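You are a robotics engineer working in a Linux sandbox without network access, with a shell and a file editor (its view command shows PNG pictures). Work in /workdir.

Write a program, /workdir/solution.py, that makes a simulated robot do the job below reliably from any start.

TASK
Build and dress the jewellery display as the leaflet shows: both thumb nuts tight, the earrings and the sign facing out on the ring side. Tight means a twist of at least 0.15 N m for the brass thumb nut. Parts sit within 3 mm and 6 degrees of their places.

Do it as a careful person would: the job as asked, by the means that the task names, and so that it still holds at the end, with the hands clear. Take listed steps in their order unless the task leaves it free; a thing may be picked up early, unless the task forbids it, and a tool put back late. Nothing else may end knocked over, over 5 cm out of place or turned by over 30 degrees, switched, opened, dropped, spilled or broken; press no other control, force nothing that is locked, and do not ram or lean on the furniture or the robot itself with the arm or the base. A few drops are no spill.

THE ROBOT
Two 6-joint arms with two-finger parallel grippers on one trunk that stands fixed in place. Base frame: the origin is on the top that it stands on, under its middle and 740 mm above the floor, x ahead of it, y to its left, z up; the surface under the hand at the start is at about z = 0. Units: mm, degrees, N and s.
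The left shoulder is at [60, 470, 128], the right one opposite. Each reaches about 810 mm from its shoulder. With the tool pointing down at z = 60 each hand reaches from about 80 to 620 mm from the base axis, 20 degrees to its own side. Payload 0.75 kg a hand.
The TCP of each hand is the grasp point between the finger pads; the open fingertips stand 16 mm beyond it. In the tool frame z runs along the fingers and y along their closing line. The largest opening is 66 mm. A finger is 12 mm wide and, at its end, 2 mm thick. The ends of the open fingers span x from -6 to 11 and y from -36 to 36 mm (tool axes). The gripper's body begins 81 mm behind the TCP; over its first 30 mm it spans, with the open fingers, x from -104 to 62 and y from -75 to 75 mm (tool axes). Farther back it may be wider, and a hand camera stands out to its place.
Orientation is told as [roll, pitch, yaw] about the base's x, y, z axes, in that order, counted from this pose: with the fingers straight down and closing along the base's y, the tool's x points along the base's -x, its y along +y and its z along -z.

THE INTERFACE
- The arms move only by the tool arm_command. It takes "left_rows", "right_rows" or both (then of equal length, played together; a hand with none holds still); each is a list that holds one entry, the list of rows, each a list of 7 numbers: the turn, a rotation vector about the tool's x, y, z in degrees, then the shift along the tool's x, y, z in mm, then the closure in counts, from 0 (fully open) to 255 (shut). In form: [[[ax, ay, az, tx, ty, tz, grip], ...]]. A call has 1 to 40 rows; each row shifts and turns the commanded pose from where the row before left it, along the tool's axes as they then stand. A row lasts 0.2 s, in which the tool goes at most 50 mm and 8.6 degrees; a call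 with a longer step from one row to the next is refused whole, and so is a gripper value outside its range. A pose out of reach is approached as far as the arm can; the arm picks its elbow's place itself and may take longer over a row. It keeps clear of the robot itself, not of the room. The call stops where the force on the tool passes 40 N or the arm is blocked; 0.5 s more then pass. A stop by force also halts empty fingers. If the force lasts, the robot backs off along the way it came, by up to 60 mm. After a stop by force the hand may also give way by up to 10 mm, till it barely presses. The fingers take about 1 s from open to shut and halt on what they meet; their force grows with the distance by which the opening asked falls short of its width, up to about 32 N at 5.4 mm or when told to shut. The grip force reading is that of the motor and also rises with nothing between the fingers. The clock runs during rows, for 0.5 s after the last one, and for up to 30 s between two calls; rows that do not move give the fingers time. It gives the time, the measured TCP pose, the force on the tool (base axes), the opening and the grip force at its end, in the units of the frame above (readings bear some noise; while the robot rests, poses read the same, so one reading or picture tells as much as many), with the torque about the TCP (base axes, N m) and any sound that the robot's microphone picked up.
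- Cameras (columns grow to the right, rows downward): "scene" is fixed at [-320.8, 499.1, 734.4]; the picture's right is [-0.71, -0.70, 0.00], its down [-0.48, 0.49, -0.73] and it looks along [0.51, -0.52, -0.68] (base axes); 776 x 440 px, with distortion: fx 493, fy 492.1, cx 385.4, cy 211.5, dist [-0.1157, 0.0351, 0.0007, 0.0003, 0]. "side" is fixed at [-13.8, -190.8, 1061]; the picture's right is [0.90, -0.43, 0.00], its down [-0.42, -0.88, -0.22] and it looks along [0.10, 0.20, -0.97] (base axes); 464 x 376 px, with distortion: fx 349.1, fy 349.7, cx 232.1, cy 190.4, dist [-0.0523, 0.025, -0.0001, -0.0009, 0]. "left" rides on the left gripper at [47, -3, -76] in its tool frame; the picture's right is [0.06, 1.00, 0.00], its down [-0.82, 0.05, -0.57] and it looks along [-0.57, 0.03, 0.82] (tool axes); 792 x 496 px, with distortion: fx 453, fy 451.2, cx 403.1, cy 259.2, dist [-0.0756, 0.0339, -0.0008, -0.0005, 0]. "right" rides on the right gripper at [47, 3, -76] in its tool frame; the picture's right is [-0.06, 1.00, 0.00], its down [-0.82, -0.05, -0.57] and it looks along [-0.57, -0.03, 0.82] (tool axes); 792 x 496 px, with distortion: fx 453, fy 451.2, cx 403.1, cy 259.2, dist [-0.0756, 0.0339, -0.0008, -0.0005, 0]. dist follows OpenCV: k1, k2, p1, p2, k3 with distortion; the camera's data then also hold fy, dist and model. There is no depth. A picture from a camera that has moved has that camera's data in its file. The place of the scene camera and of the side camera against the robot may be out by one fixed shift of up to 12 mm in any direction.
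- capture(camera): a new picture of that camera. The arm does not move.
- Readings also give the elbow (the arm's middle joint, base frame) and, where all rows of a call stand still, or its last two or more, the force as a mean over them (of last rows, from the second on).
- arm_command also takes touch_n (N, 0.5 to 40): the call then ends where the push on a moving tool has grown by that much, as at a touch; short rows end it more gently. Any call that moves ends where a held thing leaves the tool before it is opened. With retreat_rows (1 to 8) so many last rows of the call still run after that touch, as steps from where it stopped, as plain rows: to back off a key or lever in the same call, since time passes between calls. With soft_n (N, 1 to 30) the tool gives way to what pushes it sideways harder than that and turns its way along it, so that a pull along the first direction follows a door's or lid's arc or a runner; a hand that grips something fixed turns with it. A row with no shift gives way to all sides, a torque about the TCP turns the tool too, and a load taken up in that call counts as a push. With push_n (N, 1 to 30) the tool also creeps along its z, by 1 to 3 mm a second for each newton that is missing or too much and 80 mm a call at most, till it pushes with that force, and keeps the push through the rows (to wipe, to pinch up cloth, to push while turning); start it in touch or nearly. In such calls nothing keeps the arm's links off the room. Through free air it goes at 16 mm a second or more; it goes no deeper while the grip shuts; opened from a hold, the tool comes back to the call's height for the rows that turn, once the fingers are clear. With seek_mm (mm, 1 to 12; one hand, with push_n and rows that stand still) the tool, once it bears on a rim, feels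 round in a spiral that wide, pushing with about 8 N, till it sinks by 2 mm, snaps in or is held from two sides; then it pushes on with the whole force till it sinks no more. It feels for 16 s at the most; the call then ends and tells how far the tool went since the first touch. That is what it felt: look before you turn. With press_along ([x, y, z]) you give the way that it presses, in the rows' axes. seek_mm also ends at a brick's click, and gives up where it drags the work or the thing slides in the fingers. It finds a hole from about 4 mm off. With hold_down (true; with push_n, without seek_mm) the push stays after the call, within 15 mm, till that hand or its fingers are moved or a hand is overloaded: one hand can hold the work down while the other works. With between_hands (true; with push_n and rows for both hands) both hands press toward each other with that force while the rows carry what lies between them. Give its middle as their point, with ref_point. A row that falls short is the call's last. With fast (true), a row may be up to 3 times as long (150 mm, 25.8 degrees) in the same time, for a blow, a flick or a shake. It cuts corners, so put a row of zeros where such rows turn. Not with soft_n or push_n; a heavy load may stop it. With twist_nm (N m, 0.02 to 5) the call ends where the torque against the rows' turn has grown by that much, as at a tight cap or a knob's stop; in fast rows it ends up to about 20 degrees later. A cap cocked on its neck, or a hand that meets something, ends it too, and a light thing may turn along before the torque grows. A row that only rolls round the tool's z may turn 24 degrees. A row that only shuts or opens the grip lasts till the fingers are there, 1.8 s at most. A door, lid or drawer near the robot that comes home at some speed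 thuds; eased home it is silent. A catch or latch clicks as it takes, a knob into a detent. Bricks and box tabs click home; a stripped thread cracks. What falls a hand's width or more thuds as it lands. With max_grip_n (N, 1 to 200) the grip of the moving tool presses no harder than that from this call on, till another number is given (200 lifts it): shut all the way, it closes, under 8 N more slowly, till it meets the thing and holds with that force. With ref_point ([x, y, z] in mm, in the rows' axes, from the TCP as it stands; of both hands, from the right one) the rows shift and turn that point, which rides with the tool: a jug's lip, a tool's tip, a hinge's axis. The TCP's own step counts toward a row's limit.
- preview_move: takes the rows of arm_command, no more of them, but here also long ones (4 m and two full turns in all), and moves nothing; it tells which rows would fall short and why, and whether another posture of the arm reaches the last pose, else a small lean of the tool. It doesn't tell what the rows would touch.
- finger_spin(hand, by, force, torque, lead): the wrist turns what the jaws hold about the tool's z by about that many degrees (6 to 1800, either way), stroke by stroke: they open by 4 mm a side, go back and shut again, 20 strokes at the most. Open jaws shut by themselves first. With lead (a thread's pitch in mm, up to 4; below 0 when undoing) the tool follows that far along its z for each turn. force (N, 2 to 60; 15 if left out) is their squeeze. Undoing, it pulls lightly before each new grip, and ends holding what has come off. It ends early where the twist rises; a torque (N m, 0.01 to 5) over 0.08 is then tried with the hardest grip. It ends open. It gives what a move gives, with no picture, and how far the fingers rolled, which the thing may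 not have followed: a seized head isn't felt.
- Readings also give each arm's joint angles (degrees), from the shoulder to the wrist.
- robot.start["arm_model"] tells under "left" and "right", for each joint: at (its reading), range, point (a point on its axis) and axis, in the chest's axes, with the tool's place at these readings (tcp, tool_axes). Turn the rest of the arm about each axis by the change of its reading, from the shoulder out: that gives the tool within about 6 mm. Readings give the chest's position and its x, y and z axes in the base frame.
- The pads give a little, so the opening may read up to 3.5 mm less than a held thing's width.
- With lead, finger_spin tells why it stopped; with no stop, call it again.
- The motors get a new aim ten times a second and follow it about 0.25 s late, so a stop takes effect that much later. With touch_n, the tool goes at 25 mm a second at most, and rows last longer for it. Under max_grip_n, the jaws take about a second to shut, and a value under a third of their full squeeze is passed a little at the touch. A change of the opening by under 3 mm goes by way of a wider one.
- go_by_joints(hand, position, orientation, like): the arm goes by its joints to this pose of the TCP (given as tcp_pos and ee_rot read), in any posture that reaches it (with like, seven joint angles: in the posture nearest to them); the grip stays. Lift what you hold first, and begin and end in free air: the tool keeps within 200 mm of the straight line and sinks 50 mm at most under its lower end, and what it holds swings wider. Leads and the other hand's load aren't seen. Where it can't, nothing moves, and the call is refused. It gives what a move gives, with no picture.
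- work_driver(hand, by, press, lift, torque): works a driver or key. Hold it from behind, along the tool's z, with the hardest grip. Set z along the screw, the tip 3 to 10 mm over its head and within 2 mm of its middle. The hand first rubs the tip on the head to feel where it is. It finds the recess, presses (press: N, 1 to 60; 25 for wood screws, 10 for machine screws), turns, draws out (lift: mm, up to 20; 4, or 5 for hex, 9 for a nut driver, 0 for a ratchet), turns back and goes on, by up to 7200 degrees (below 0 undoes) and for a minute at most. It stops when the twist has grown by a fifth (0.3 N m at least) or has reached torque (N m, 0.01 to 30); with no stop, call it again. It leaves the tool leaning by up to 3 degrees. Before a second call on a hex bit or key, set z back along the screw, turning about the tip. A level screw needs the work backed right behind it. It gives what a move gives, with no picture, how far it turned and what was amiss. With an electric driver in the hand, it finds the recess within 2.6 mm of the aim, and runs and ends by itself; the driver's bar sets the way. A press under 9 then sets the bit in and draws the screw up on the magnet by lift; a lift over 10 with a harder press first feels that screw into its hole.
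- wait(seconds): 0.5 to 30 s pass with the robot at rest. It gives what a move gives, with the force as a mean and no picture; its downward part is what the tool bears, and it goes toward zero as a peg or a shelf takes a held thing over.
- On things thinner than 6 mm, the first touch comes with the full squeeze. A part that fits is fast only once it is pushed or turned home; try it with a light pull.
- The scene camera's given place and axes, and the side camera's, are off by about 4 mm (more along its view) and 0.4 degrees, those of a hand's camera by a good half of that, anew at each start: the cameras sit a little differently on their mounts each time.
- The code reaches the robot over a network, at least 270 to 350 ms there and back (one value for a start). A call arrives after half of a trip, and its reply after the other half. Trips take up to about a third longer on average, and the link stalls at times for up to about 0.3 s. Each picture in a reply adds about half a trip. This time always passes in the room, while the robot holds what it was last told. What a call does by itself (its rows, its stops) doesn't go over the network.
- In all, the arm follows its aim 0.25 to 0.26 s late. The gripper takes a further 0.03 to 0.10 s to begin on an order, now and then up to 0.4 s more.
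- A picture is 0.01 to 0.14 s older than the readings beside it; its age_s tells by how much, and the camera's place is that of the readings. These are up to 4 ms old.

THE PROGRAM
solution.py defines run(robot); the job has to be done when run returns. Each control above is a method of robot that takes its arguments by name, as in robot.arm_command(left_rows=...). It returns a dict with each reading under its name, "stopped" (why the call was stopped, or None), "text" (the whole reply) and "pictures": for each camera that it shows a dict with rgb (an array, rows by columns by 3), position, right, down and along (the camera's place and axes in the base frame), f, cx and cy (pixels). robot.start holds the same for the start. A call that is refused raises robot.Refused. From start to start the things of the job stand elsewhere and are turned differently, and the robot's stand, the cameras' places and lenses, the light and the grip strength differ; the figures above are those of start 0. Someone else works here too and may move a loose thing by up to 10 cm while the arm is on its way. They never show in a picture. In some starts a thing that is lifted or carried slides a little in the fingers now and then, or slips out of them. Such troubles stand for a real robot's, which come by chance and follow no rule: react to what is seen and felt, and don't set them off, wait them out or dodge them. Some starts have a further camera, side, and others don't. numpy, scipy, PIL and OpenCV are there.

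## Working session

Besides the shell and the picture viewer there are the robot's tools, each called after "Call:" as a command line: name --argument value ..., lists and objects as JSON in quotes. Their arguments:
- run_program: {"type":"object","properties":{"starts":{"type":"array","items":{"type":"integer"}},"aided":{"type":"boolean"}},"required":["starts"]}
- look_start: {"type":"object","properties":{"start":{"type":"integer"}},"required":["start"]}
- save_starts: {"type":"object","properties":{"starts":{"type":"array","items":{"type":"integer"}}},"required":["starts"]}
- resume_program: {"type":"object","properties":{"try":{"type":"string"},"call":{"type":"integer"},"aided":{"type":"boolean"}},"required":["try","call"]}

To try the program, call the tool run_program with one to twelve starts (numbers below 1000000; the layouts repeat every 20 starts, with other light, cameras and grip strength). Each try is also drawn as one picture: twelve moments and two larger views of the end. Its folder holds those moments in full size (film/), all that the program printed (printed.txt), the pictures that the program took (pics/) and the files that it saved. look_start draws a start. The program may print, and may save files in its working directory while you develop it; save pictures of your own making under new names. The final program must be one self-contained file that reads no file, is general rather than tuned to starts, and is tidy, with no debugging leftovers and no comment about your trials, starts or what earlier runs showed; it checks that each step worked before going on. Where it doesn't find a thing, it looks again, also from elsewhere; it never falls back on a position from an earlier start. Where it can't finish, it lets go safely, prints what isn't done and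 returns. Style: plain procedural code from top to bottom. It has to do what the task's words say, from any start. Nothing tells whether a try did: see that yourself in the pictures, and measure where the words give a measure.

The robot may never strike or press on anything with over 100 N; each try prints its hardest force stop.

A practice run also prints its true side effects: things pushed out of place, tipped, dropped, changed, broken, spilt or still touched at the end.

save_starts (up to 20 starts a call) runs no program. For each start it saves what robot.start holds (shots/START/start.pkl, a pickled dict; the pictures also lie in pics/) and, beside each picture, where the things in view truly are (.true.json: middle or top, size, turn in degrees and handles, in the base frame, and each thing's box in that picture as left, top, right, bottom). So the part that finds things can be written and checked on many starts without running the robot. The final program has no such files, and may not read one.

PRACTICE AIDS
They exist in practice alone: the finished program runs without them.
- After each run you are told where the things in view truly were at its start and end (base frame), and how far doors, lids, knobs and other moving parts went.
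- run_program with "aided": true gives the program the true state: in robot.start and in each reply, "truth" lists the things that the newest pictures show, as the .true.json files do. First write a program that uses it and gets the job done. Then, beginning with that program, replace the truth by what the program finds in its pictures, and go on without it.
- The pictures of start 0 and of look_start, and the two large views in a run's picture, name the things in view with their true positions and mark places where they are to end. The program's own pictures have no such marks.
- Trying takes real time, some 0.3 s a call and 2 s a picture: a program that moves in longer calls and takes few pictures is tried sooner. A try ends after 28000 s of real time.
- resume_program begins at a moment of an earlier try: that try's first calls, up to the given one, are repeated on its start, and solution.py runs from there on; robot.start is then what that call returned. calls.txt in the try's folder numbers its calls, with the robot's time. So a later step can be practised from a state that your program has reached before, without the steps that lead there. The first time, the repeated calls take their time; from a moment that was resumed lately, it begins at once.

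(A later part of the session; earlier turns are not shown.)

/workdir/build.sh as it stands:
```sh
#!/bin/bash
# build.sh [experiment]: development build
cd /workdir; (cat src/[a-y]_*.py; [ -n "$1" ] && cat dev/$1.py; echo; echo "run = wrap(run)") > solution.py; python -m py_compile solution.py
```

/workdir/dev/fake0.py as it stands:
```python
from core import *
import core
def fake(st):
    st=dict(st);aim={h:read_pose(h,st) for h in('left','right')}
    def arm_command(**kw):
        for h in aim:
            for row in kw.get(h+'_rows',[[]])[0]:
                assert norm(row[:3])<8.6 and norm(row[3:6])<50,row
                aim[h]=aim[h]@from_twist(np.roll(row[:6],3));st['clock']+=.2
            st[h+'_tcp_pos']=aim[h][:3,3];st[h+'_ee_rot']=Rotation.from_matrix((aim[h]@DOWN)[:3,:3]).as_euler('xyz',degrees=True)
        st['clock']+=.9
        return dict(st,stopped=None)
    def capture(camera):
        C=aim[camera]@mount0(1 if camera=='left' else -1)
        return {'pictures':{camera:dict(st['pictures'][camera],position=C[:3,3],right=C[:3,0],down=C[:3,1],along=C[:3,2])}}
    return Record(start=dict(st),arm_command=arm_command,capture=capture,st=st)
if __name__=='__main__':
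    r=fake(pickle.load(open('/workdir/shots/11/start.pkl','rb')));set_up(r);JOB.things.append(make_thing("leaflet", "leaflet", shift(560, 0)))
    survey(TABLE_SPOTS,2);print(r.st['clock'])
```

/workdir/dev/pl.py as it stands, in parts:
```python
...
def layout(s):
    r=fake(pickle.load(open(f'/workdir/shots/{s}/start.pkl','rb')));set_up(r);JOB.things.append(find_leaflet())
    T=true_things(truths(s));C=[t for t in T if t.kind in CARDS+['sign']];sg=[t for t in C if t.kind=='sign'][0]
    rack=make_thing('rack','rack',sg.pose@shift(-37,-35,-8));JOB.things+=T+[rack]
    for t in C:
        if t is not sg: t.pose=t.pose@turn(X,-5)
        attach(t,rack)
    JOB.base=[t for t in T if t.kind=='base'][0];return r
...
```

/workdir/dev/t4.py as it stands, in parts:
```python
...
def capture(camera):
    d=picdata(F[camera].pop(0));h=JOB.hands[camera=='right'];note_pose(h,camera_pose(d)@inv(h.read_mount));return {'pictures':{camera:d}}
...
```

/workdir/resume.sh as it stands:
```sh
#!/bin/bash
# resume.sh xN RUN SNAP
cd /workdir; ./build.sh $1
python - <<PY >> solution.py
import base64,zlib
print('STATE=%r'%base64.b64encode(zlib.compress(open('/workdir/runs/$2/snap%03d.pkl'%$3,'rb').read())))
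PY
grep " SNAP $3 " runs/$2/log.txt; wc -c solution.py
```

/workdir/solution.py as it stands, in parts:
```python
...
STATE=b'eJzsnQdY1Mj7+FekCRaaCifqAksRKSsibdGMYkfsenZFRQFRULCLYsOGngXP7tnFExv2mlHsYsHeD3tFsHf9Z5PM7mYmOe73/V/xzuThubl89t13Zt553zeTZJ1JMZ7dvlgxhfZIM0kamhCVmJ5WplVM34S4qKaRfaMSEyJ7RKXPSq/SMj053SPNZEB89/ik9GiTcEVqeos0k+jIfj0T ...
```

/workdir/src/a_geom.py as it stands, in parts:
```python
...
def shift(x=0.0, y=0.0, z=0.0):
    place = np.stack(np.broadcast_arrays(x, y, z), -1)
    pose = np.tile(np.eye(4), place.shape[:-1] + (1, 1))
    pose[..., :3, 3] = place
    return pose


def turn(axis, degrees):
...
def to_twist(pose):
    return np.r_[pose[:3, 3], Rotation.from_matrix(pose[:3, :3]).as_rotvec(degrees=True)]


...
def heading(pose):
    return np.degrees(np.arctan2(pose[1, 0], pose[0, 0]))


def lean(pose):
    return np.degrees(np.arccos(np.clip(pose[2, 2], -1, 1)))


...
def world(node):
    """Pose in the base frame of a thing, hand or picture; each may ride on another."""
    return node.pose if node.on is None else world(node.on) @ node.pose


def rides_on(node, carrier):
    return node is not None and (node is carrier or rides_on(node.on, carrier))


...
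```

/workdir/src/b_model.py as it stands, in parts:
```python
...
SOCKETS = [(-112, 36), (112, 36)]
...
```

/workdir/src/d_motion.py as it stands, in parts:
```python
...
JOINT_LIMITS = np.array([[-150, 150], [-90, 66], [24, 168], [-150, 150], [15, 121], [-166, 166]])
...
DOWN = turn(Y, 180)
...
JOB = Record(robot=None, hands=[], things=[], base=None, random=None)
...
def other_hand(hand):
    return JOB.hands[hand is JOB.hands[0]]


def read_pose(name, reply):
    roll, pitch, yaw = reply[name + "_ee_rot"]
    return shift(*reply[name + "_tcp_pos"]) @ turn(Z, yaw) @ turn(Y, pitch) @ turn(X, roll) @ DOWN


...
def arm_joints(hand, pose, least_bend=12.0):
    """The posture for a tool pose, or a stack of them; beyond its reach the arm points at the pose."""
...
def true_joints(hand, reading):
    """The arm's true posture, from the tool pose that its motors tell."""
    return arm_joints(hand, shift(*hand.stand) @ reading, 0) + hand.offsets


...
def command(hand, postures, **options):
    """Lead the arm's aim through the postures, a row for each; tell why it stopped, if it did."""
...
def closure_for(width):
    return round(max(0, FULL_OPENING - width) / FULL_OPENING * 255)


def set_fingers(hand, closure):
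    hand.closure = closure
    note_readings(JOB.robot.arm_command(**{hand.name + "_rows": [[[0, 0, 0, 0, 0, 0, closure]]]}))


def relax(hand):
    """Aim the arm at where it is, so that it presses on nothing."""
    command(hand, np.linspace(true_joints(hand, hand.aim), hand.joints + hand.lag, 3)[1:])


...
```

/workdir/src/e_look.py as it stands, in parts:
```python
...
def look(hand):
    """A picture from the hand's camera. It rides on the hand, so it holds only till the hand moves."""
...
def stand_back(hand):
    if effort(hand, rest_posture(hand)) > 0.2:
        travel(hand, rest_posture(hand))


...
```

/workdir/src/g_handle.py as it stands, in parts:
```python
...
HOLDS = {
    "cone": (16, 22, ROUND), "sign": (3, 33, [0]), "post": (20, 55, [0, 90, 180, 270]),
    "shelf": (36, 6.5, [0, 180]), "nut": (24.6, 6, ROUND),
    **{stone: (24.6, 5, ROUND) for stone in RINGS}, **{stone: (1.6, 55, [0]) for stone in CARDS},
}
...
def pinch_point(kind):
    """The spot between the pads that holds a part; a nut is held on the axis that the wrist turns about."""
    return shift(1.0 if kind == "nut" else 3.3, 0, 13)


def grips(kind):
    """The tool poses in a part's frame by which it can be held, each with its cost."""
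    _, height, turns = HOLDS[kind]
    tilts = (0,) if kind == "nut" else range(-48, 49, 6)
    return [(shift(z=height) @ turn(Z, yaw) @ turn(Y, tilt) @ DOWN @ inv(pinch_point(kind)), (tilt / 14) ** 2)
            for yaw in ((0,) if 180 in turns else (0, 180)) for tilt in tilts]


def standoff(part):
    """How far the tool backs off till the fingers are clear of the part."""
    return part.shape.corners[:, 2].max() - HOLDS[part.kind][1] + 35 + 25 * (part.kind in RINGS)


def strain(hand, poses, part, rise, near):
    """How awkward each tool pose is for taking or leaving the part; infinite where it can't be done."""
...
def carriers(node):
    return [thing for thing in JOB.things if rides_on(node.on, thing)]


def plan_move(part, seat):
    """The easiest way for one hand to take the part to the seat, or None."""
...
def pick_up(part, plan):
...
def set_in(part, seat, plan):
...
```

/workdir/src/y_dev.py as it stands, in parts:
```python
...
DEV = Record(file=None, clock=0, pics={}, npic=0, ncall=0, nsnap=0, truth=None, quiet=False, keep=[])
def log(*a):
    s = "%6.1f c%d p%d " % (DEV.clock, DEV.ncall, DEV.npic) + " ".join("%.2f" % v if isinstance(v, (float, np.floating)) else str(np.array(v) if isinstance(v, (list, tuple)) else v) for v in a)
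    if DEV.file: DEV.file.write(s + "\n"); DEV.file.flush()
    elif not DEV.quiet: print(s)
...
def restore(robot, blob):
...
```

```bash
cd /workdir; cat > dev/x4.py <<'E'
def kinds(kind):
    return [t for t in JOB.things if t.kind == kind]

def put(kind, seat):
    plans = [(plan_move(part, seat), part) for part in kinds(kind) if not rides_on(part, JOB.base)]
    plan, part = min([p for p in plans if p[0]], key=lambda p: p[0].cost)
    if kind == "nut":
        turns = turn(Z, np.arange(0, 360, 5.))
        q = arm_joints(plan.hand, world(seat) @ turns @ plan.grip)[:, 5]
        plan.leave = turns[np.argmin(np.abs(q + 150))]
    log("PLAN", part.name, plan.hand.name, plan.cost, 180 - lean(plan.grip))
    pick_up(part, plan)
    set_in(part, seat, plan)
    return part

def run(robot):
    restore(robot, STATE)
    base = JOB.base
    posts = sorted(kinds("post"), key=lambda t: t.pose[0, 3])
    for p, at in zip(posts, SOCKETS): p.pose = shift(*at, 10)
    kinds("shelf")[0].pose = shift(0, 36, 105)
    for p in posts:
        put("nut", Record(pose=shift(z=117), on=p, depth=2))

def roll(hand, angle, step, **options):
    aim = true_joints(hand, hand.aim)
    count = int(abs(angle - aim[5]) / step) + 1
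    return command(hand, np.linspace(aim, [*aim[:5], angle], count + 1)[1:], **options)

def tighten(hand, part, seat, hands, beneath):
    def report(tag):
        r = DEV.reply
        T = [t for t in r["truth"] if "nut" in t["name"] and norm(np.array(t["centre"]) - hand.pose[:3, 3]) < 50]
        B = [t for t in r["truth"] if t["name"] == "display base"]
        log(tag, to_twist(inv(world(seat)) @ hand.pose)[:3], hand.joints[5], r[hand.name + "_wrist_force"], "T %.3f" % (np.array(r[hand.name + "_wrist_torque"]) @ hand.reading[:3, 2]), hand.width, r[hand.name + "_gripper_force"],
            str([(t["centre"], t["yaw"], t["tilt"]) for t in T + B]))
    report("start")
    look(hands[-1])
    stand_back(other_hand(hand))
    axis = hand.pose
    for k in range(10):
        stop = roll(hand, 160, 8.2, twist_nm=0.12, max_grip_n=12)
        report("stroke")
        if stop:
            break
        set_fingers(hand, closure_for(37))
        report("open")
        roll(hand, -160, 23)
        command(hand, [arm_joints(hand, axis @ shift(z=0.89 * (k + 1))) * [1, 1, 1, 1, 1, 0] + [0, 0, 0, 0, 0, -160] + hand.lag] * 2)
        report("back")
        set_fingers(hand, 255)
        report("shut")
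    relax(hand)
    report("relaxed")
    for k in range(14):
        roll(hand, true_joints(hand, hand.aim)[5] + 1.5, 1, max_grip_n=200)
        report("step")
        if abs(np.array(DEV.reply[hand.name + "_wrist_torque"]) @ hand.reading[:3, 2]) > 0.45: break
    relax(hand)
    report("relaxed")
E
./resume.sh x4 012_start2 6
```

```text
 886.5 c30 p10 SNAP 6 measure
129311 solution.py
```

Call:
resume_program --try "012_start2" --call 395 --aided true

```text
start 2: the program ran to its end; ended at 1368 s after 158 calls; force stops 0; side effects: none; picture: runs/013_start2/film.png
truly, at the start (base frame, mm): display base middle [288.0, 8.0, 13.0], turned -97.0 degrees; square post middle [304.0, 198.0, 60.0], turned -66.0 degrees; square post middle [381.0, -205.0, 60.0], turned -63.0 degrees; slotted shelf middle [118.0, -117.0, 8.0], turned -94.0 degrees; ring cone middle [120.0, 112.0, 27.0], turned 107.0 degrees; jade ring middle [246.0, 336.0, 5.0], turned -72.0 degrees; ring cone middle [88.0, 284.0, 27.0], turned -144.0 degrees; amber ring middle [181.0, 286.0, 5.0], turned -160.0 degrees; ring cone middle [407.0, 302.0, 27.0], turned -35.0 degrees; amethyst ring middle [405.0, -54.0, 5.0], turned -132.0 degrees; turquoise earring card middle [228.0, -273.0, 41.0], turned -107.0 degrees; carnelian earring card middle [320.0, -213.0, 41.0], turned -107.0 degrees; lapis earring card middle [253.0, -192.0, 41.0], turned -107.0 degrees; small sign middle [294.0, -294.0, 31.0], turned -107.0 degrees; brass thumb nut middle [253.0, 216.0, 8.0], turned -70.0 degrees; brass thumb nut middle [204.0, -387.0, 8.0], turned -93.0 degrees
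truly, at the end (base frame, mm): display base middle [288.0, 7.0, 13.0], turned -98.0 degrees; square post middle [340.0, 113.0, 70.0], turned -100.0 degrees; square post middle [308.0, -109.0, 70.0], turned 79.0 degrees; slotted shelf middle [324.0, 2.0, 113.0], turned -98.0 degrees; ring cone middle [269.0, 111.0, 46.0], turned 26.0 degrees; jade ring middle [270.0, 110.0, 36.0], turned -141.0 degrees; ring cone middle [253.0, 2.0, 46.0], turned 171.0 degrees; amber ring middle [262.0, 55.0, 36.0], turned -81.0 degrees; ring cone middle [261.0, 56.0, 46.0], turned 20.0 degrees; amethyst ring middle [254.0, 3.0, 36.0], turned -99.0 degrees; turquoise earring card middle [221.0, -271.0, 41.0], turned -108.0 degrees; carnelian earring card middle [319.0, -213.0, 41.0], turned -108.0 degrees; lapis earring card middle [253.0, -191.0, 41.0], turned -108.0 degrees; small sign middle [243.0, -69.0, 39.0], turned -98.0 degrees; brass thumb nut middle [340.0, 113.0, 129.0], turned 108.0 degrees; brass thumb nut middle [308.0, -109.0, 129.0], turned 121.0 degrees
```

```bash
cd /workdir; dev/lg 013_start2 PLAN | cut -c1-230 | grep -v -e settle -e ' open ' -e ' back ' | head -120
```

```text
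 .0 c0 p0 PLAN nut 8 left 11.12 .00
894 c3 p1 measure [.19 -.08 .84 .02 .1 .] nut 8 .63 1.00
899 c5 p1 at grip [.66 .72 -.34 -.33 -.14 .28]
899 c6 p2 measure [.03 .03 -.03 .02 .22 .01] nut 8 .71 1.00
899 c6 p2 before closing [-1.17 -.99 1.04 .28 . -1.77]
901 c7 p2 gripped nut 8 23.40 33.00
903 c8 p2 lifted 23.40
910 c9 p2 watcher 80 64.78
918 c12 p4 measure [-.84 -.23 .58 .22 -.07 -.03] [.14 -.09 -1.38 .15 -.02 .01] nut 8 .66 .86 base .95 .13 shelf 1 .56 .09 post 2 .61 .05 post 3 .00 .00 nut 8 .85 .74 base .94 .31 shelf 1 .76 .25 post 2 .78 .22 post 3 .00 .00
918 c12 p4 in hand [-2.19 -.02 -.47 .13 -.36 -.02] miss 2.00
928 c18 p6 measure [-.7 -.17 .56 .17 -.03 -.01] [.13 -.16 -1.09 .02 -.07 .04] nut 8 .67 .87 base .93 .11 shelf 1 .48 .09 post 2 .00 .00 post 3 .00 .00 nut 8 .81 .75 base .94 .30 shelf 1 .72 .20 post 2 .73 .14 post 3 .00 .00
928 c18 p6 in hand [-2.2 -.02 -.41 .25 -.26 -.01] miss .93
931 c19 p6 entered [.95 -.6 -.19 .01 -.62 -.01] [-3.4 5.8 1.3]
933 c20 p6 pressed [-.45 -.8 -.3 -.39 .28 .02] [5.6 -7.9 6.7]
934 c21 p6 start [.96 .97 18.76] -149.59 [-2.8 4.3 -5.] T .024 23.40 32.90 [([338.0, 115.0, 135.0], 115.0, 0), ([288.0, 8.0, 13.0], -97.0, 0)]
952 c24 p7 stroke [1.74 1.18 20.26] 159.74 [-.2 -1.7 -.8] T -.106 23.90 14.20 [([338.0, 114.0, 137.0], 165.0, 0), ([288.0, 8.0, 13.0], -97.0, 0)]
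961 c28 p7 shut [1.17 1.6 20.84] -160.17 [.3 -.2 -.8] T .039 24.70 9.80 [([339.0, 114.0, 135.0], 165.0, 1), ([288.0, 8.0, 13.0], -97.0, 0)]
976 c29 p7 stroke [.9 1.36 21.03] 159.27 [-1.3 1.2 .5] T -.147 24.70 9.80 [([339.0, 114.0, 134.0], -153.0, 1), ([288.0, 8.0, 13.0], -97.0, 0)]
984 c33 p7 shut [.98 1.58 21.14] -160.14 [.9 -.8 -.7] T -.014 24.10 9.60 [([339.0, 115.0, 134.0], -152.0, 1), ([288.0, 8.0, 13.0], -97.0, 0)]
999 c34 p7 stroke [1.31 1.32 21.05] 159.42 [-1.9 2.2 .1] T -.144 23.90 9.80 [([338.0, 114.0, 133.0], -105.0, 0), ([288.0, 8.0, 13.0], -97.0, 0)]
1007 c38 p7 shut [1.09 1.49 21.34] -160.40 [2.9 -4.1 1.] T .003 24.50 9.70 [([339.0, 114.0, 133.0], -105.0, 1), ([288.0, 8.0, 13.0], -97.0, 0)]
1022 c39 p7 stroke [1.56 1.76 21.05] 159.24 [-.2 .5 .2] T -.104 24.50 10.00 [([339.0, 113.0, 132.0], -64.0, 1), ([288.0, 8.0, 13.0], -97.0, 0)]
1030 c43 p7 shut [.72 1.95 20.74] -160.43 [-.6 .7 .] T -.024 24.50 9.70 [([340.0, 114.0, 132.0], -63.0, 1), ([288.0, 8.0, 13.0], -97.0, 0)]
1043 c44 p7 stroke [.94 1.88 20.35] 159.33 [-1.8 .2 .5] T -.133 23.80 10.00 [([339.0, 114.0, 131.0], -15.0, 1), ([288.0, 8.0, 13.0], -97.0, 0)]
1052 c48 p7 shut [.7 2.05 19.93] -160.78 [-1.1 -.1 -.5] T .025 24.40 9.60 [([340.0, 115.0, 131.0], -15.0, 1), ([288.0, 8.0, 13.0], -97.0, 0)]
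1063 c49 p7 stroke [1.45 1.75 19.95] 158.97 [-1.2 1. .5] T -.101 24.40 9.30 [([339.0, 114.0, 130.0], 27.0, 0), ([288.0, 8.0, 13.0], -97.0, 0)]
1071 c53 p7 shut [1.27 2.33 19.54] -160.72 [2. -1.9 2.5] T .017 24.40 10.20 [([340.0, 114.0, 130.0], 27.0, 1), ([288.0, 8.0, 13.0], -97.0, 0)]
1085 c54 p7 NOTE arm_command left stopped in row 40 (left hand): the held thing left the tool; the commanded pose is now the measured one
1085 c54 p7 stroke [1.09 2.21 19.36] 157.66 [-4. 4.4 -2.7] T .086 13.10 2.00 [([329.0, 120.0, 130.0], 110.0, 5), ([288.0, 8.0, 13.0], -97.0, 0)]
1086 c55 p7 relaxed [.69 3.56 20.11] 157.32 [-4.1 6.9 -3.6] T .027 .00 3.80 [([329.0, 123.0, 130.0], 110.0, 6), ([288.0, 8.0, 13.0], -97.0, 0)]
1087 c56 p7 step [.69 4.27 19.99] 157.88 [-1.2 .2 -1.2] T -.127 .00 4.50 [([330.0, 123.0, 130.0], 110.0, 6), ([288.0, 8.0, 13.0], -97.0, 0)]
1088 c57 p7 step [.37 4.43 20.59] 159.82 [-1.6 2.5 -.8] T -.098 .00 4.00 [([330.0, 123.0, 130.0], 110.0, 6), ([288.0, 8.0, 13.0], -97.0, 0)]
1090 c58 p7 step [.38 4.43 20.6] 161.13 [-2.4 3.2 -1.6] T -.073 .00 3.40 [([330.0, 123.0, 130.0], 110.0, 6), ([288.0, 8.0, 13.0], -97.0, 0)]
1091 c59 p7 step [.46 4.54 20.69] 162.49 [-1. 1.5 -.2] T -.155 .00 4.00 [([330.0, 123.0, 130.0], 110.0, 6), ([288.0, 8.0, 13.0], -97.0, 0)]
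1092 c60 p7 step [.56 4.55 20.69] 164.52 [-3.4 3. -1.4] T -.122 .00 3.70 [([330.0, 123.0, 130.0], 110.0, 6), ([288.0, 8.0, 13.0], -97.0, 0)]
1093 c61 p7 step [.66 4.57 20.7] 165.72 [-2.5 4.3 -1.6] T -.129 .00 3.20 [([330.0, 123.0, 130.0], 110.0, 6), ([288.0, 8.0, 13.0], -97.0, 0)]
1095 c62 p7 step [.74 4.68 20.79] 166.98 [-3.4 3.2 -1.6] T -.134 .00 3.80 [([330.0, 123.0, 130.0], 110.0, 6), ([288.0, 8.0, 13.0], -97.0, 0)]
1096 c63 p7 step [.84 4.69 20.79] 168.81 [-2.8 3. -1.] T -.102 .00 3.60 [([330.0, 123.0, 130.0], 110.0, 6), ([288.0, 8.0, 13.0], -97.0, 0)]
1097 c64 p7 step [.84 4.7 20.9] 170.22 [-2.1 2.9 -1.6] T -.071 .00 3.60 [([330.0, 123.0, 130.0], 110.0, 6), ([288.0, 8.0, 13.0], -97.0, 0)]
1098 c65 p7 step [1.31 4.96 20.99] 171.58 [-2.5 2.8 -1.8] T -.143 .00 3.60 [([331.0, 123.0, 130.0], 110.0, 6), ([288.0, 8.0, 13.0], -97.0, 0)]
1100 c66 p7 step [1.5 5.09 20.99] 173.19 [.5 -.4 1.2] T -.117 .00 3.40 [([331.0, 122.0, 130.0], 110.0, 6), ([288.0, 8.0, 13.0], -97.0, 0)]
1101 c67 p7 step [1.5 5.09 20.99] 174.40 [-2.7 2.8 -1.5] T -.124 .00 3.40 [([331.0, 122.0, 130.0], 110.0, 6), ([288.0, 8.0, 13.0], -97.0, 0)]
1102 c68 p7 step [1.6 5.1 21.09] 175.00 [. -.7 .7] T -.097 .00 3.60 [([331.0, 122.0, 130.0], 110.0, 6), ([288.0, 8.0, 13.0], -97.0, 0)]
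1103 c69 p7 step [2.91 4.75 21.02] 175.01 [3.7 -3.8 2.4] T .103 .00 3.90 [([330.0, 121.0, 130.0], 110.0, 5), ([288.0, 8.0, 13.0], -97.0, 0)]
1105 c70 p7 relaxed [3.21 5.16 21.12] 171.79 [-3.4 3.9 -2.1] T .128 .00 3.40 [([331.0, 121.0, 130.0], 110.0, 5), ([288.0, 8.0, 13.0], -97.0, 0)]
1108 c74 p9 measure [-.05 -.01 .34 .07 .15 -.] [. . . . . .] nut 8 .53 1.00 base .93 .20 shelf 1 .45 .22 post 2 .00 .00 post 3 .00 .00 nut 8 .00 .00 base .00 .00 shelf 1 .00 .00 post 2 .00 .00 post 3 .00 .00
1108 c74 p9 placed nut 8 [-.01 -.4 -5.13 -2.3 .92 -.13]
1108 c74 p9 TRUTH brass thumb nut [-111.3 36.71 129.] -154.00 {'tilt': 0, 'foot_top_z': [121.0, 138.0]}
1108 c74 p9 PLAN nut 7 right 15.69 .00
1121 c77 p10 measure [-.07 -.07 1.08 -.02 .08 .] nut 7 .69 1.00
1128 c80 p10 at grip [-1.16 1.54 -.56 -.2 -.19 .35]
1130 c82 p11 measure [-.01 .01 .88 -.11 .24 .] nut 7 .66 1.00
1130 c82 p11 before closing [.66 -.55 -.04 .27 -.02 -.08]
1132 c83 p11 gripped nut 7 23.70 32.70
1134 c84 p11 lifted 23.60
1142 c85 p11 watcher 80 53.53
1150 c88 p13 measure [-1.37 .64 -.59 -.22 .28 .1] [.71 -.54 -1.37 -.29 -.26 -.37] nut 7 .59 .87 base .92 .13 shelf 1 .49 .16 post 2 .00 .00 post 3 .80 .12 nut 7 .84 .73 base .91 .18 shelf 1 .85 .22 post 2 .00 .00 post 3 .73 .31
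1150 c88 p13 in hand [.14 .14 .05 .22 -.21 -.] miss 6.65
1167 c97 p15 measure [-1.21 .31 -.41 -.18 .29 .04] [.72 .04 -1.28 -.18 -.26 -.35] nut 7 .62 .87 base .90 .12 shelf 1 .56 .16 post 2 .00 .00 post 3 .32 .01 nut 7 .81 .75 base .91 .17 shelf 1 .83 .19 post 2 .00 .00 post 3 .70 .28
1167 c97 p15 in hand [.1 .14 .13 .22 -.17 -.01] miss .79
1170 c98 p15 entered [.82 1.08 1.82 .25 -.12 -.16] [-3.1 -6.1 2.]
1172 c99 p15 pressed [-1.52 -.23 -.24 -.45 .19 -.47] [1.7 1.4 7.9]
1173 c100 p15 start [-.35 .11 18.42] -152.21 [-3.5 -5.7 -5.1] T .033 23.60 33.10 [([310.0, -108.0, 135.0], 130.0, 0), ([288.0, 8.0, 13.0], -97.0, 0)]
1195 c103 p16 stroke [-1.37 .91 20.21] 159.72 [3.5 3.6 -.8] T -.123 24.00 14.30 [([310.0, -107.0, 137.0], 180.0, 0), ([288.0, 8.0, 13.0], -97.0, 0)]
1203 c107 p16 shut [-.69 -.74 20.67] -159.49 [2.5 3.3 .] T -.043 24.70 9.30 [([311.0, -107.0, 135.0], -179.0, 0), ([288.0, 8.0, 13.0], -97.0, 0)]
1216 c108 p16 stroke [-.3 -.7 20.86] 159.69 [2.2 2.5 .5] T -.157 24.70 10.00 [([309.0, -107.0, 134.0], -139.0, 1), ([288.0, 7.0, 13.0], -97.0, 0)]
1224 c112 p16 shut [-1.35 -.3 21.55] -159.72 [1.2 1.9 .1] T .016 24.30 9.40 [([309.0, -108.0, 134.0], -138.0, 0), ([288.0, 7.0, 13.0], -97.0, 0)]
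1238 c113 p16 stroke [-1.3 .11 21.34] 159.66 [1.8 1.2 .6] T -.109 23.90 9.40 [([309.0, -109.0, 133.0], -89.0, 0), ([288.0, 7.0, 13.0], -97.0, 0)]
1246 c117 p16 shut [-1.49 -.01 21.05] -159.68 [1.4 2.6 1.4] T .064 24.70 9.20 [([309.0, -108.0, 133.0], -89.0, 0), ([288.0, 7.0, 13.0], -97.0, 0)]
1261 c118 p16 stroke [-1.1 .13 20.74] 159.75 [. -1.2 -.6] T -.087 24.70 10.00 [([309.0, -109.0, 132.0], -48.0, 0), ([288.0, 7.0, 13.0], -97.0, 0)]
1269 c122 p16 shut [-2.08 .03 20.42] -159.90 [1.1 1.4 1.4] T -.029 23.70 9.20 [([309.0, -108.0, 132.0], -47.0, 1), ([288.0, 7.0, 13.0], -97.0, 0)]
1284 c123 p16 stroke [-1.57 -.01 20.04] 159.77 [. -1.6 .9] T -.097 24.10 10.00 [([309.0, -109.0, 131.0], 1.0, 0), ([288.0, 7.0, 13.0], -97.0, 0)]
1292 c127 p16 shut [-2.13 .54 19.61] -159.93 [.3 . .6] T -.010 24.20 10.70 [([309.0, -108.0, 131.0], 1.0, 0), ([288.0, 7.0, 13.0], -97.0, 0)]
1306 c128 p16 stroke [-1.7 .28 19.14] 159.74 [1. .6 -.1] T -.117 24.20 10.00 [([309.0, -109.0, 130.0], 42.0, 0), ([288.0, 7.0, 13.0], -97.0, 0)]
1314 c132 p16 shut [-2.32 .62 18.7] -159.89 [1.4 1.8 1.3] T -.039 24.30 9.30 [([309.0, -108.0, 130.0], 42.0, 0), ([288.0, 7.0, 13.0], -97.0, 0)]
1330 c133 p16 stroke [-4.47 -1.62 19.04] 159.77 [-2.4 -2.5 .4] T -.122 21.50 8.10 [([306.0, -112.0, 130.0], 122.0, 1), ([288.0, 6.0, 13.0], -98.0, 0)]
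1339 c137 p16 shut [-1.11 .75 16.99] -159.73 [.5 -1.1 .2] T -.024 23.90 9.70 [([307.0, -110.0, 129.0], 121.0, 1), ([289.0, 6.0, 13.0], -98.0, 0)]
1343 c138 p16 NOTE arm_command right stopped in row 9 (right hand): the held thing left the tool; the commanded pose is now the measured one
1343 c138 p16 stroke [5.07 9.97 17.2] -97.20 [4.8 4.8 2.6] T .095 .10 22.50 [([304.0, -108.0, 130.0], 120.0, 2), ([288.0, 7.0, 13.0], -98.0, 0)]
1344 c139 p16 relaxed [7.73 8.02 18.55] -97.37 [.2 -1.6 -4.2] T .005 .10 22.70 [([303.0, -108.0, 130.0], 120.0, 2), ([288.0, 7.0, 13.0], -98.0, 0)]
1345 c140 p16 step [7.8 8.23 18.85] -96.60 [2.5 1.9 -2.4] T -.104 .10 22.10 [([303.0, -108.0, 130.0], 120.0, 2), ([288.0, 7.0, 13.0], -98.0, 0)]
1347 c141 p16 step [7.51 8.9 19.24] -95.07 [4.2 3.6 -1.4] T -.087 .10 22.80 [([304.0, -108.0, 130.0], 120.0, 2), ([288.0, 7.0, 13.0], -98.0, 0)]
1348 c142 p16 step [7.83 8.63 19.76] -93.41 [-1.9 -3.5 -5.1] T -.096 .10 22.70 [([304.0, -108.0, 130.0], 120.0, 2), ([288.0, 7.0, 13.0], -98.0, 0)]
1349 c143 p16 step [7.25 9.28 19.74] -92.15 [5.5 3.7 .1] T -.128 .10 22.10 [([305.0, -108.0, 130.0], 120.0, 2), ([288.0, 7.0, 13.0], -98.0, 0)]
1350 c144 p16 step [7.26 9.18 19.95] -90.59 [2.4 .9 -2.5] T -.139 .10 22.20 [([305.0, -108.0, 130.0], 120.0, 2), ([288.0, 7.0, 13.0], -98.0, 0)]
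1352 c145 p16 step [7.27 9.08 20.05] -89.27 [3. 2.9 -.5] T -.123 .10 22.30 [([305.0, -108.0, 130.0], 120.0, 2), ([288.0, 7.0, 13.0], -98.0, 0)]
1353 c146 p16 step [7.27 8.98 20.26] -87.61 [1.9 1.1 -2.3] T -.108 .10 22.70 [([305.0, -108.0, 130.0], 120.0, 2), ([288.0, 7.0, 13.0], -98.0, 0)]
1354 c147 p16 step [7.27 8.98 20.55] -86.19 [2.9 1.8 -2.1] T -.112 .10 21.90 [([305.0, -108.0, 130.0], 121.0, 2), ([288.0, 7.0, 13.0], -98.0, 0)]
1356 c148 p16 step [7.39 8.79 20.77] -84.43 [1. .6 -2.7] T -.146 .10 22.30 [([305.0, -108.0, 130.0], 121.0, 2), ([288.0, 7.0, 13.0], -98.0, 0)]
1357 c149 p16 step [7.41 8.49 20.78] -83.25 [.1 -3.3 -3.9] T -.078 .10 22.40 [([305.0, -108.0, 130.0], 121.0, 2), ([288.0, 7.0, 13.0], -98.0, 0)]
1358 c150 p16 step [7.58 8.81 21.07] -81.73 [-.2 -2.3 -3.3] T -.118 .10 22.70 [([305.0, -109.0, 130.0], 121.0, 1), ([288.0, 7.0, 13.0], -98.0, 0)]
1359 c151 p16 step [7.49 8.7 21.28] -80.25 [-.3 -2.1 -3.3] T -.100 .10 22.50 [([305.0, -108.0, 130.0], 121.0, 1), ([288.0, 7.0, 13.0], -98.0, 0)]
1361 c152 p16 step [7.26 8.88 21.38] -78.79 [-.3 -2.3 -2.4] T -.119 .10 22.40 [([305.0, -108.0, 130.0], 121.0, 1), ([288.0, 7.0, 13.0], -98.0, 0)]
1362 c153 p16 step [7.06 8.96 21.47] -77.06 [1.3 . -.7] T -.075 .10 22.80 [([305.0, -108.0, 130.0], 121.0, 1), ([288.0, 7.0, 13.0], -98.0, 0)]
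1363 c154 p16 relaxed [9.26 6.77 21.9] -77.10 [.5 -.4 -3.] T .013 .10 22.50 [([304.0, -108.0, 130.0], 121.0, 2), ([288.0, 7.0, 13.0], -98.0, 0)]
1367 c158 p18 measure [-.08 .1 -1.92 .13 .11 -.01] [. . . -. -. .] nut 7 .50 1.00 base .82 .63 shelf 1 .44 .41 post 2 .00 .00 post 3 .06 .03 nut 7 .00 .00 base .00 .00 shelf 1 .00 .00 post 2 .00 .00 post 3 .00 .00
1367 c158 p18 placed nut 7 [-.3 .6 -3.98 -1.55 -.03 -.07]
1367 c158 p18 TRUTH brass thumb nut [-112.21 36.74 129.] -154.00 {'tilt': 0, 'foot_top_z': [121.0, 138.0]}
1367 c158 p18 TRUTH brass thumb nut [112.09 35.95 129.] -141.00 {'tilt': 0, 'foot_top_z': [121.0, 138.0]}
1367 c158 p18 END cpu 7.12
```

```bash
cd /workdir; cat > dev/x5.py <<'E'
def run(robot):
    name = "left"
    def report(tag):
        r = DEV.reply
        T = [t for t in r["truth"] if "nut" in t["name"] and norm(np.array(t["centre"]) - r[name + "_tcp_pos"]) < 50]
        B = [t for t in r["truth"] if t["name"] in ("display base", "square post")]
        tq = np.array(r[name + "_wrist_torque"]) @ read_pose(name, r)[:3, 2]
        log(tag, r[name + "_tcp_pos"], r[name + "_joint angles"][6], r[name + "_wrist_force"], "T %.3f" % tq, r[name + "_width"], r[name + "_gripper_force"],
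            str([(t["centre"], t["yaw"], t["tilt"]) for t in T]), [t["yaw"] for t in B])
        return -tq
    def go(rows, **kw):
        return robot.arm_command(**{name + "_rows": [[[0, 0, a, 0, 0, 0, 255] for a in rows]]}, **kw)
    robot.capture(camera="scene")
    go([0], max_grip_n=200); report("shut")
    go([8] * 20 + [0] * 3); report("stroke")
    for k in range(3):
        go([0] * 8); report("still")
    go([8] * 8 + [0] * 3); report("stroke")
    for k in range(40):
        r = go([1.5, 1.5, 0, 0, 0])
        if report("step") > 0.62 or r["stopped"]: break
    for k in range(3):
        go([0] * 8); report("still")
E
./build.sh x5; sed -n '446,450p' runs/013_start2/calls.txt
```

```text
446 1068.1 s arm_command
447 1069.4 s arm_command
448 1071.5 s arm_command
449 1085.1 s arm_command
450 1086.3 s arm_command
```

Call:
resume_program --try "013_start2" --call 448 --aided true

```text
start 2: the program ran to its end; ended at 1154 s after 41 calls; force stops 0; side effects: show nut is still touched; picture: runs/014_start2/film.png
truly, at the start (base frame, mm): display base middle [288.0, 8.0, 13.0], turned -97.0 degrees; square post middle [304.0, 198.0, 60.0], turned -66.0 degrees; square post middle [381.0, -205.0, 60.0], turned -63.0 degrees; slotted shelf middle [118.0, -117.0, 8.0], turned -94.0 degrees; ring cone middle [120.0, 112.0, 27.0], turned 107.0 degrees; jade ring middle [246.0, 336.0, 5.0], turned -72.0 degrees; ring cone middle [88.0, 284.0, 27.0], turned -144.0 degrees; amber ring middle [181.0, 286.0, 5.0], turned -160.0 degrees; ring cone middle [407.0, 302.0, 27.0], turned -35.0 degrees; amethyst ring middle [405.0, -54.0, 5.0], turned -132.0 degrees; turquoise earring card middle [228.0, -273.0, 41.0], turned -107.0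 degrees; carnelian earring card middle [320.0, -213.0, 41.0], turned -107.0 degrees; lapis earring card middle [253.0, -192.0, 41.0], turned -107.0 degrees; small sign middle [294.0, -294.0, 31.0], turned -107.0 degrees; brass thumb nut middle [253.0, 216.0, 8.0], turned -70.0 degrees; brass thumb nut middle [204.0, -387.0, 8.0], turned -93.0 degrees
truly, at the end (base frame, mm): display base middle [288.0, 8.0, 13.0], turned -97.0 degrees; square post middle [333.0, 117.0, 71.0], turned -97.0 degrees; square post middle [309.0, -106.0, 70.0], turned 83.0 degrees; slotted shelf middle [318.0, 9.0, 119.0], turned -96.0 degrees; ring cone middle [268.0, 111.0, 46.0], turned 27.0 degrees; jade ring middle [268.0, 111.0, 36.0], turned -139.0 degrees; ring cone middle [254.0, 3.0, 46.0], turned 172.0 degrees; amber ring middle [261.0, 56.0, 36.0], turned -80.0 degrees; ring cone middle [261.0, 56.0, 46.0], turned 21.0 degrees; amethyst ring middle [254.0, 3.0, 36.0], turned -98.0 degrees; turquoise earring card middle [221.0, -271.0, 41.0], turned -108.0 degrees; carnelian earring card middle [319.0, -213.0, 41.0], turned -108.0 degrees; lapis earring card middle [253.0, -191.0, 41.0], turned -108.0 degrees; small sign middle [245.0, -69.0, 39.0], turned -98.0 degrees; brass thumb nut middle [328.0, 121.0, 130.0], turned 96.0 degrees; brass thumb nut middle [204.0, -387.0, 8.0], turned -93.0 degrees
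```

```bash
cd /workdir; dev/lg 014_start2 shut | cut -c1-230
```

```text
1073 c2 p1 shut [340.7 112.6 146.4] 160.50 [-3.4 3.2 -.7] T .016 23.80 31.20 [([340.0, 114.0, 130.0], 27.0, 1)] [-97. -98. 82.]
1078 c3 p1 stroke [339.9 112.2 146.3] .60 [-.4 -1.6 .6] T -.148 23.40 30.70 [([340.0, 113.0, 130.0], -128.0, 1)] [-97. -99. 82.]
1081 c4 p1 still [339.9 112.3 146.3] .60 [-1. -2.3 .5] T -.140 23.40 30.80 [([340.0, 113.0, 130.0], -128.0, 1)] [-97. -99. 82.]
1083 c5 p1 still [339.9 112.3 146.3] .60 [.7 -1.8 1.3] T -.078 23.40 30.80 [([340.0, 113.0, 130.0], -128.0, 1)] [-97. -99. 81.]
1085 c6 p1 still [339.9 112.4 146.3] .60 [-.4 -1.1 1.3] T -.138 23.40 30.80 [([340.0, 113.0, 130.0], -128.0, 1)] [-97. -99. 81.]
1089 c7 p1 stroke [340.2 112.5 146.1] -62.80 [3. -2.7 3.9] T -.175 23.40 31.00 [([339.0, 113.0, 130.0], 169.0, 1)] [-97. -99. 82.]
1090 c8 p1 step [340.4 113. 146.] -65.90 [-5.1 5.7 .8] T -.106 23.40 30.60 [([339.0, 113.0, 130.0], 166.0, 1)] [-97. -99. 82.]
1092 c9 p1 step [340.5 113. 145.9] -69.10 [-3.2 2.6 .3] T -.145 23.40 30.30 [([339.0, 113.0, 130.0], 163.0, 1)] [-97. -99. 82.]
1094 c10 p1 step [340.5 113. 145.9] -71.80 [2.8 -3.5 2.8] T -.134 23.40 30.20 [([339.0, 114.0, 130.0], 161.0, 1)] [-97. -99. 82.]
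1096 c11 p1 step [340.5 113.1 145.9] -75.10 [-1.7 2.8 .7] T -.136 23.40 30.60 [([339.0, 114.0, 130.0], 157.0, 1)] [-97. -99. 82.]
1098 c12 p1 step [340.5 113.1 145.9] -77.80 [-2.7 2.8 .5] T -.136 23.40 30.90 [([339.0, 114.0, 130.0], 155.0, 1)] [-97. -99. 82.]
1100 c13 p1 step [340.6 113.1 145.9] -80.90 [-2.2 2.4 -.1] T -.145 23.40 30.20 [([339.0, 114.0, 130.0], 151.0, 1)] [-97. -99. 82.]
1101 c14 p1 step [340.6 113.1 145.9] -83.90 [-.6 1.3 -1.3] T -.124 23.40 30.90 [([339.0, 114.0, 130.0], 148.0, 1)] [-97. -99. 82.]
1103 c15 p1 step [340.7 113.1 145.9] -87.10 [-3.2 4.1 -.4] T -.147 23.40 30.90 [([339.0, 114.0, 130.0], 145.0, 1)] [-97. -99. 82.]
1105 c16 p1 step [340.8 113.1 145.9] -89.80 [-1.6 2.9 -.9] T -.156 23.40 30.70 [([339.0, 114.0, 130.0], 143.0, 1)] [-97. -99. 82.]
1107 c17 p1 step [340.8 113.1 145.9] -93.00 [-1.4 2.9 -.5] T -.136 23.40 31.10 [([339.0, 114.0, 130.0], 139.0, 1)] [-97. -99. 82.]
1109 c18 p1 step [340.9 113.1 145.9] -95.70 [-3.2 2.1 -.3] T -.107 23.40 30.80 [([339.0, 114.0, 130.0], 137.0, 1)] [-97. -99. 82.]
1111 c19 p1 step [341.1 113. 146.] -99.10 [-2.5 2.8 .5] T -.156 23.40 30.70 [([340.0, 114.0, 130.0], 133.0, 1)] [-97. -99. 82.]
1113 c20 p1 step [341.1 113. 146.] -102.00 [-1.4 3. -.4] T -.146 23.40 30.50 [([340.0, 114.0, 130.0], 131.0, 1)] [-97. -99. 82.]
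1114 c21 p1 step [341.2 113. 146.1] -104.80 [-2. 2.3 -.3] T -.156 23.40 30.80 [([340.0, 114.0, 130.0], 128.0, 1)] [-97. -99. 82.]
1116 c22 p1 step [341.4 113. 146.1] -108.00 [-3.9 3.2 -.4] T -.147 23.40 30.90 [([340.0, 114.0, 130.0], 125.0, 1)] [-97. -99. 82.]
1118 c23 p1 step [341.4 113. 146.1] -110.90 [-2.8 2.5 .3] T -.125 23.40 31.10 [([340.0, 114.0, 130.0], 122.0, 1)] [-97. -99. 82.]
1120 c24 p1 step [341.5 113.1 146.1] -114.00 [-3.2 2.5 .6] T -.177 23.40 30.30 [([340.0, 114.0, 130.0], 119.0, 1)] [-97. -99. 82.]
1122 c25 p1 step [341.6 113.1 146.] -116.90 [. -1. .6] T -.173 23.40 30.90 [([340.0, 114.0, 130.0], 116.0, 1)] [-97. -99. 82.]
1124 c26 p1 step [341.6 113.1 146.] -119.70 [.3 -1.7 .3] T -.212 23.40 30.70 [([340.0, 114.0, 130.0], 113.0, 1)] [-97. -99. 82.]
1125 c27 p1 step [341.5 112.9 146.1] -122.80 [-1.9 2.1 .2] T -.235 23.40 31.00 [([340.0, 114.0, 130.0], 110.0, 1)] [-97. -99. 82.]
1127 c28 p1 step [341.4 113. 146.2] -125.60 [-2.4 2.4 .3] T -.204 23.40 31.10 [([340.0, 114.0, 130.0], 108.0, 1)] [-97. -100. 82.]
1129 c29 p1 step [341.9 112.9 146.1] -128.90 [-.1 -1.3 1.2] T -.262 23.40 30.80 [([340.0, 114.0, 130.0], 105.0, 1)] [-97. -100. 82.]
1131 c30 p1 step [341.9 112.9 146.1] -131.70 [-.6 -.4 -.5] T -.282 23.40 31.10 [([340.0, 114.0, 130.0], 103.0, 1)] [-97. -100. 83.]
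1133 c31 p1 step [341.8 113. 146.2] -134.50 [-.9 1.2 .3] T -.335 23.40 30.30 [([340.0, 114.0, 130.0], 101.0, 1)] [-97. -100. 83.]
1135 c32 p1 step [341.6 113. 146.2] -137.70 [-1. 1.1 .6] T -.343 23.40 30.90 [([340.0, 115.0, 129.0], 98.0, 1)] [-97. -100. 83.]
1137 c33 p1 step [341.4 113. 146.2] -140.50 [-4.2 2.9 .5] T -.363 23.70 30.90 [([339.0, 115.0, 129.0], 96.0, 1)] [-97. -100. 83.]
1138 c34 p1 step [341.9 112.9 146.1] -143.40 [.3 -1.9 .7] T -.372 23.70 30.40 [([340.0, 115.0, 129.0], 95.0, 1)] [-97. -100. 83.]
1140 c35 p1 step [341.7 112.9 146.1] -146.60 [-1.2 .7 -.5] T -.351 23.70 31.20 [([339.0, 115.0, 129.0], 94.0, 1)] [-97. -100. 83.]
1142 c36 p1 step [341.6 112.8 146.1] -149.40 [-.8 .9 .6] T -.361 23.80 31.30 [([339.0, 115.0, 129.0], 93.0, 0)] [-97. -100. 83.]
1144 c37 p1 step [341.6 112.7 146.1] -152.60 [.6 -2.3 .4] T -.258 23.80 30.90 [([338.0, 115.0, 129.0], 94.0, 0)] [-97. -100. 83.]
1146 c38 p1 NOTE arm_command left stopped in row 5 (left hand): the held thing left the tool; the commanded pose is now the measured one
1146 c38 p1 step [341.9 112.5 146.3] -156.20 [-3.2 5. -3.5] T -.006 .10 25.40 [([327.0, 121.0, 130.0], 96.0, 6)] [-97. -97. 83.]
1148 c39 p1 still [342.4 112.7 146.5] -156.20 [-2.5 4.3 -3.1] T .013 .10 25.20 [([327.0, 121.0, 130.0], 96.0, 6)] [-97. -97. 83.]
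1151 c40 p1 still [342.6 112.6 146.7] -156.20 [-2.2 4.4 -2.1] T .003 .10 25.40 [([328.0, 121.0, 130.0], 96.0, 6)] [-97. -97. 83.]
1153 c41 p1 still [342.8 112.5 146.9] -156.20 [-1.2 3.1 -2.2] T .015 .10 26.10 [([328.0, 121.0, 130.0], 96.0, 6)] [-97. -97. 83.]
1153 c41 p1 END cpu .71
```

```bash
cd /workdir/dev; cat > pl2.py <<'E'
from pl import *
def why(part,node,rise,near):
    turns=turn(Z,np.array(HOLDS[part.kind][2],float));o=[]
    for hand in JOB.hands:
        s=''
        G=grips(part.kind) if part.kind!='nut' else [(shift(z=6)@turn(Y,t)@DOWN@inv(pinch_point('nut')),0) for t in range(-48,49,6)]
        for grip,cost in G:
            poses=world(node)@turns@grip
            J=arm_joints(hand,np.array([poses,shift(z=rise)@poses,poses@shift(z=-standoff(part))]))
            m=np.minimum(J-JOINT_LIMITS[:,0],JOINT_LIMITS[:,1]-J).min(0);b=m.min(1).argmax()
            if m[b].min()<=3: s+=str(m[b].argmin()+1)
            else: s+='.' if strain(hand,poses,part,rise,near).min()<np.inf else 'c'
        o.append(hand.name[0]+':'+s[:17]+' '+s[17:])
    return ' '.join(o)
for s,kinds in [(0,'nut turquoise'),(4,'nut'),(5,'nut'),(8,'nut'),(9,'nut turquoise'),(10,'nut turquoise'),(13,'nut'),(17,'nut'),(18,'nut'),(15,'turquoise shelf'),(19,'lapis'),(11,'jade sign'),(14,'shelf')]:
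    layout(s);base=JOB.base;print(s,'base',base.pose[:2,3],round(heading(base.pose)))
    for k in kinds.split():
        for p in [t for t in JOB.things if t.kind==k]: print('  take',k,world(p)[:2,3].round(),why(p,p,25,carriers(p)))
        S={'nut':[(shift(x,36,127),2) for x in(-112,112)],'turquoise':[(shift(-56,36,111),10)],'lapis':[(shift(56,36,111),10)],'shelf':[(shift(0,36,105),24)],'jade':[(shift(-100,-34,31),42)],'sign':[(shift(82,-34,16),10)]}[k]
        for pose,d in S: print('  put ',k,(base.pose@pose)[:2,3].round(),why(p,Record(pose=pose,on=base),d+22,[base]))
E
python pl2.py
```

```text
0 base [301.   7.] -87
  take nut [  17. -293.] l:22223333333322222  r:cccc...cc.......c 
  take nut [95. -6.] l:ccccccccccc....cc  r:ccccccccccc.....c 
  put  nut [331. 121.] l:.................  r:....333333333.... 
  put  nut [ 343. -103.] l:.....33333333....  r:................. 
  take turquoise [ 172. -377.] l:33333333333335555 55566666666666666 r:c...ccccccccccccc ccccccccccccc....
  put  turquoise [334.  65.] l:..........5555555 5555555.......... r:555555333333..... .....333333555555
4 base [387. -59.] -90
  take nut [ 286. -144.] l:cccc..333333...cc  r:cccc...........cc 
  take nut [429. 137.] l:cccc............c  r:ccc233333333322cc 
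  put  nut [423.  53.] l:........3........  r:.....3333333..... 
  put  nut [ 423. -171.] l:33333333333333333  r:................. 
5 base [380.  30.] -97
  take nut [150.  25.] l:cccc...........cc  r:cccc...........cc 
  take nut [ 550. -249.] l:22222222222222222  r:ccccccccccc.....c 
  put  nut [429. 137.] l:.................  r:..33333333333336. 
  put  nut [402. -86.] l:....333333333....  r:................. 
8 base [354. -11.] -86
  take nut [134.  57.] l:cccc............c  r:cccc............c 
  take nut [459.  51.] l:cccc........ccccc  r:cccc.3333336ccccc 
  put  nut [382. 103.] l:.................  r:....333333333.... 
  put  nut [ 398. -120.] l:...33333333333...  r:................. 
9 base [415. -33.] -91
  take nut [294.  78.] l:cccc............c  r:cccc....3.......c 
  take nut [510.  54.] l:cccc...333..ccccc  r:cccc333333333cccc 
  put  nut [453.  78.] l:........3........  r:...33333333333... 
  put  nut [ 449. -146.] l:.333333333333333.  r:................. 
  take turquoise [ 343. -434.] l:23333333333335555 55553333333333332 r:c........cccccccc cccc........ccccc
  put  turquoise [452.  22.] l:.....333333355555 555553333333..... r:55555333333333... ...33333333355555
10 base [439. -47.] -93
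  take nut [ 300. -248.] l:22223333333332222  r:cccc............c 
  take nut [438. 331.] l:cccc............c  r:22222222222222222 
  put  nut [481.  63.] l:.......333.......  r:...33333333333... 
  put  nut [ 469. -161.] l:33333333333333333  r:................. 
  take turquoise [ 319. -455.] l:23333333333335555 55666666666666666 r:c.......ccccccccc cccc.............
  put  turquoise [478.   7.] l:...33333333355555 55555333333333... r:55555333333333... ...33333333355555
13 base [394. -61.] -86
  take nut [ 162. -320.] l:22222333333322222  r:cccc....c.......c 
  take nut [314. 317.] l:cccc............c  r:22222233333222222 
  put  nut [422.  53.] l:........3........  r:.....3333333..... 
  put  nut [ 438. -170.] l:33333333333333333  r:................. 
17 base [439. -34.] -83
  take nut [ 434. -286.] l:22222233333222222  r:cccc............c 
  take nut [468. 242.] l:cccc............c  r:22222333333222222 
  put  nut [461.  82.] l:........3........  r:...33333333333... 
  put  nut [ 488. -141.] l:33333333333333333  r:........3........ 
18 base [427.   6.] -98
  take nut [240. 134.] l:cccc............c  r:cccc...333......c 
  take nut [ 404. -175.] l:cc22333333333226c  r:cccc.........cc.c 
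  put  nut [478. 112.] l:........3........  r:.333333333333333. 
  put  nut [ 447. -110.] l:..3333333333333..  r:................. 
15 base [405. -25.] -91
  take turquoise [ 175. -282.] l:33333333333335555 55553333333333333 r:66666...cccccccc3 3cccccccc........
  put  turquoise [442.  30.] l:.....333333355555 55555333333...... r:55555333333333... ...33333333355555
  take shelf [301.  25.] l:cccccccc.cccccccc  r:cccccccc.cccccccc 
  put  shelf [441. -26.] l:....333333333...c  r:......3333....... 
19 base [352.  22.] 88
  take lapis [ 230. -236.] l:33333333333335555 55553333333333333 r:666666.......ccc. cccc.............
  put  lapis [318.  79.] l:555555........... ...........555555 r:.....333333555555 555555333333.....
11 base [406.  -1.] 107
  take jade [307. 455.] l:cccc..........ccc  r:22222222222222222 
  put  jade [468. -87.] l:...33333333333...  r:................. 
  take sign [ 263. -341.] l:22333333333332555 55566666666666322 r:ccc.............. ...............cc
  put  sign [415.  87.] l:555533.......cccc ccc........335555 r:..333333333333355 55333333333333..c
14 base [294.  54.] -91
  take shelf [190. -15.] l:555ccccccccccc555  r:555ccccccccccc555 
  put  shelf [330.  53.] l:.................  r:......3333....... 
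```

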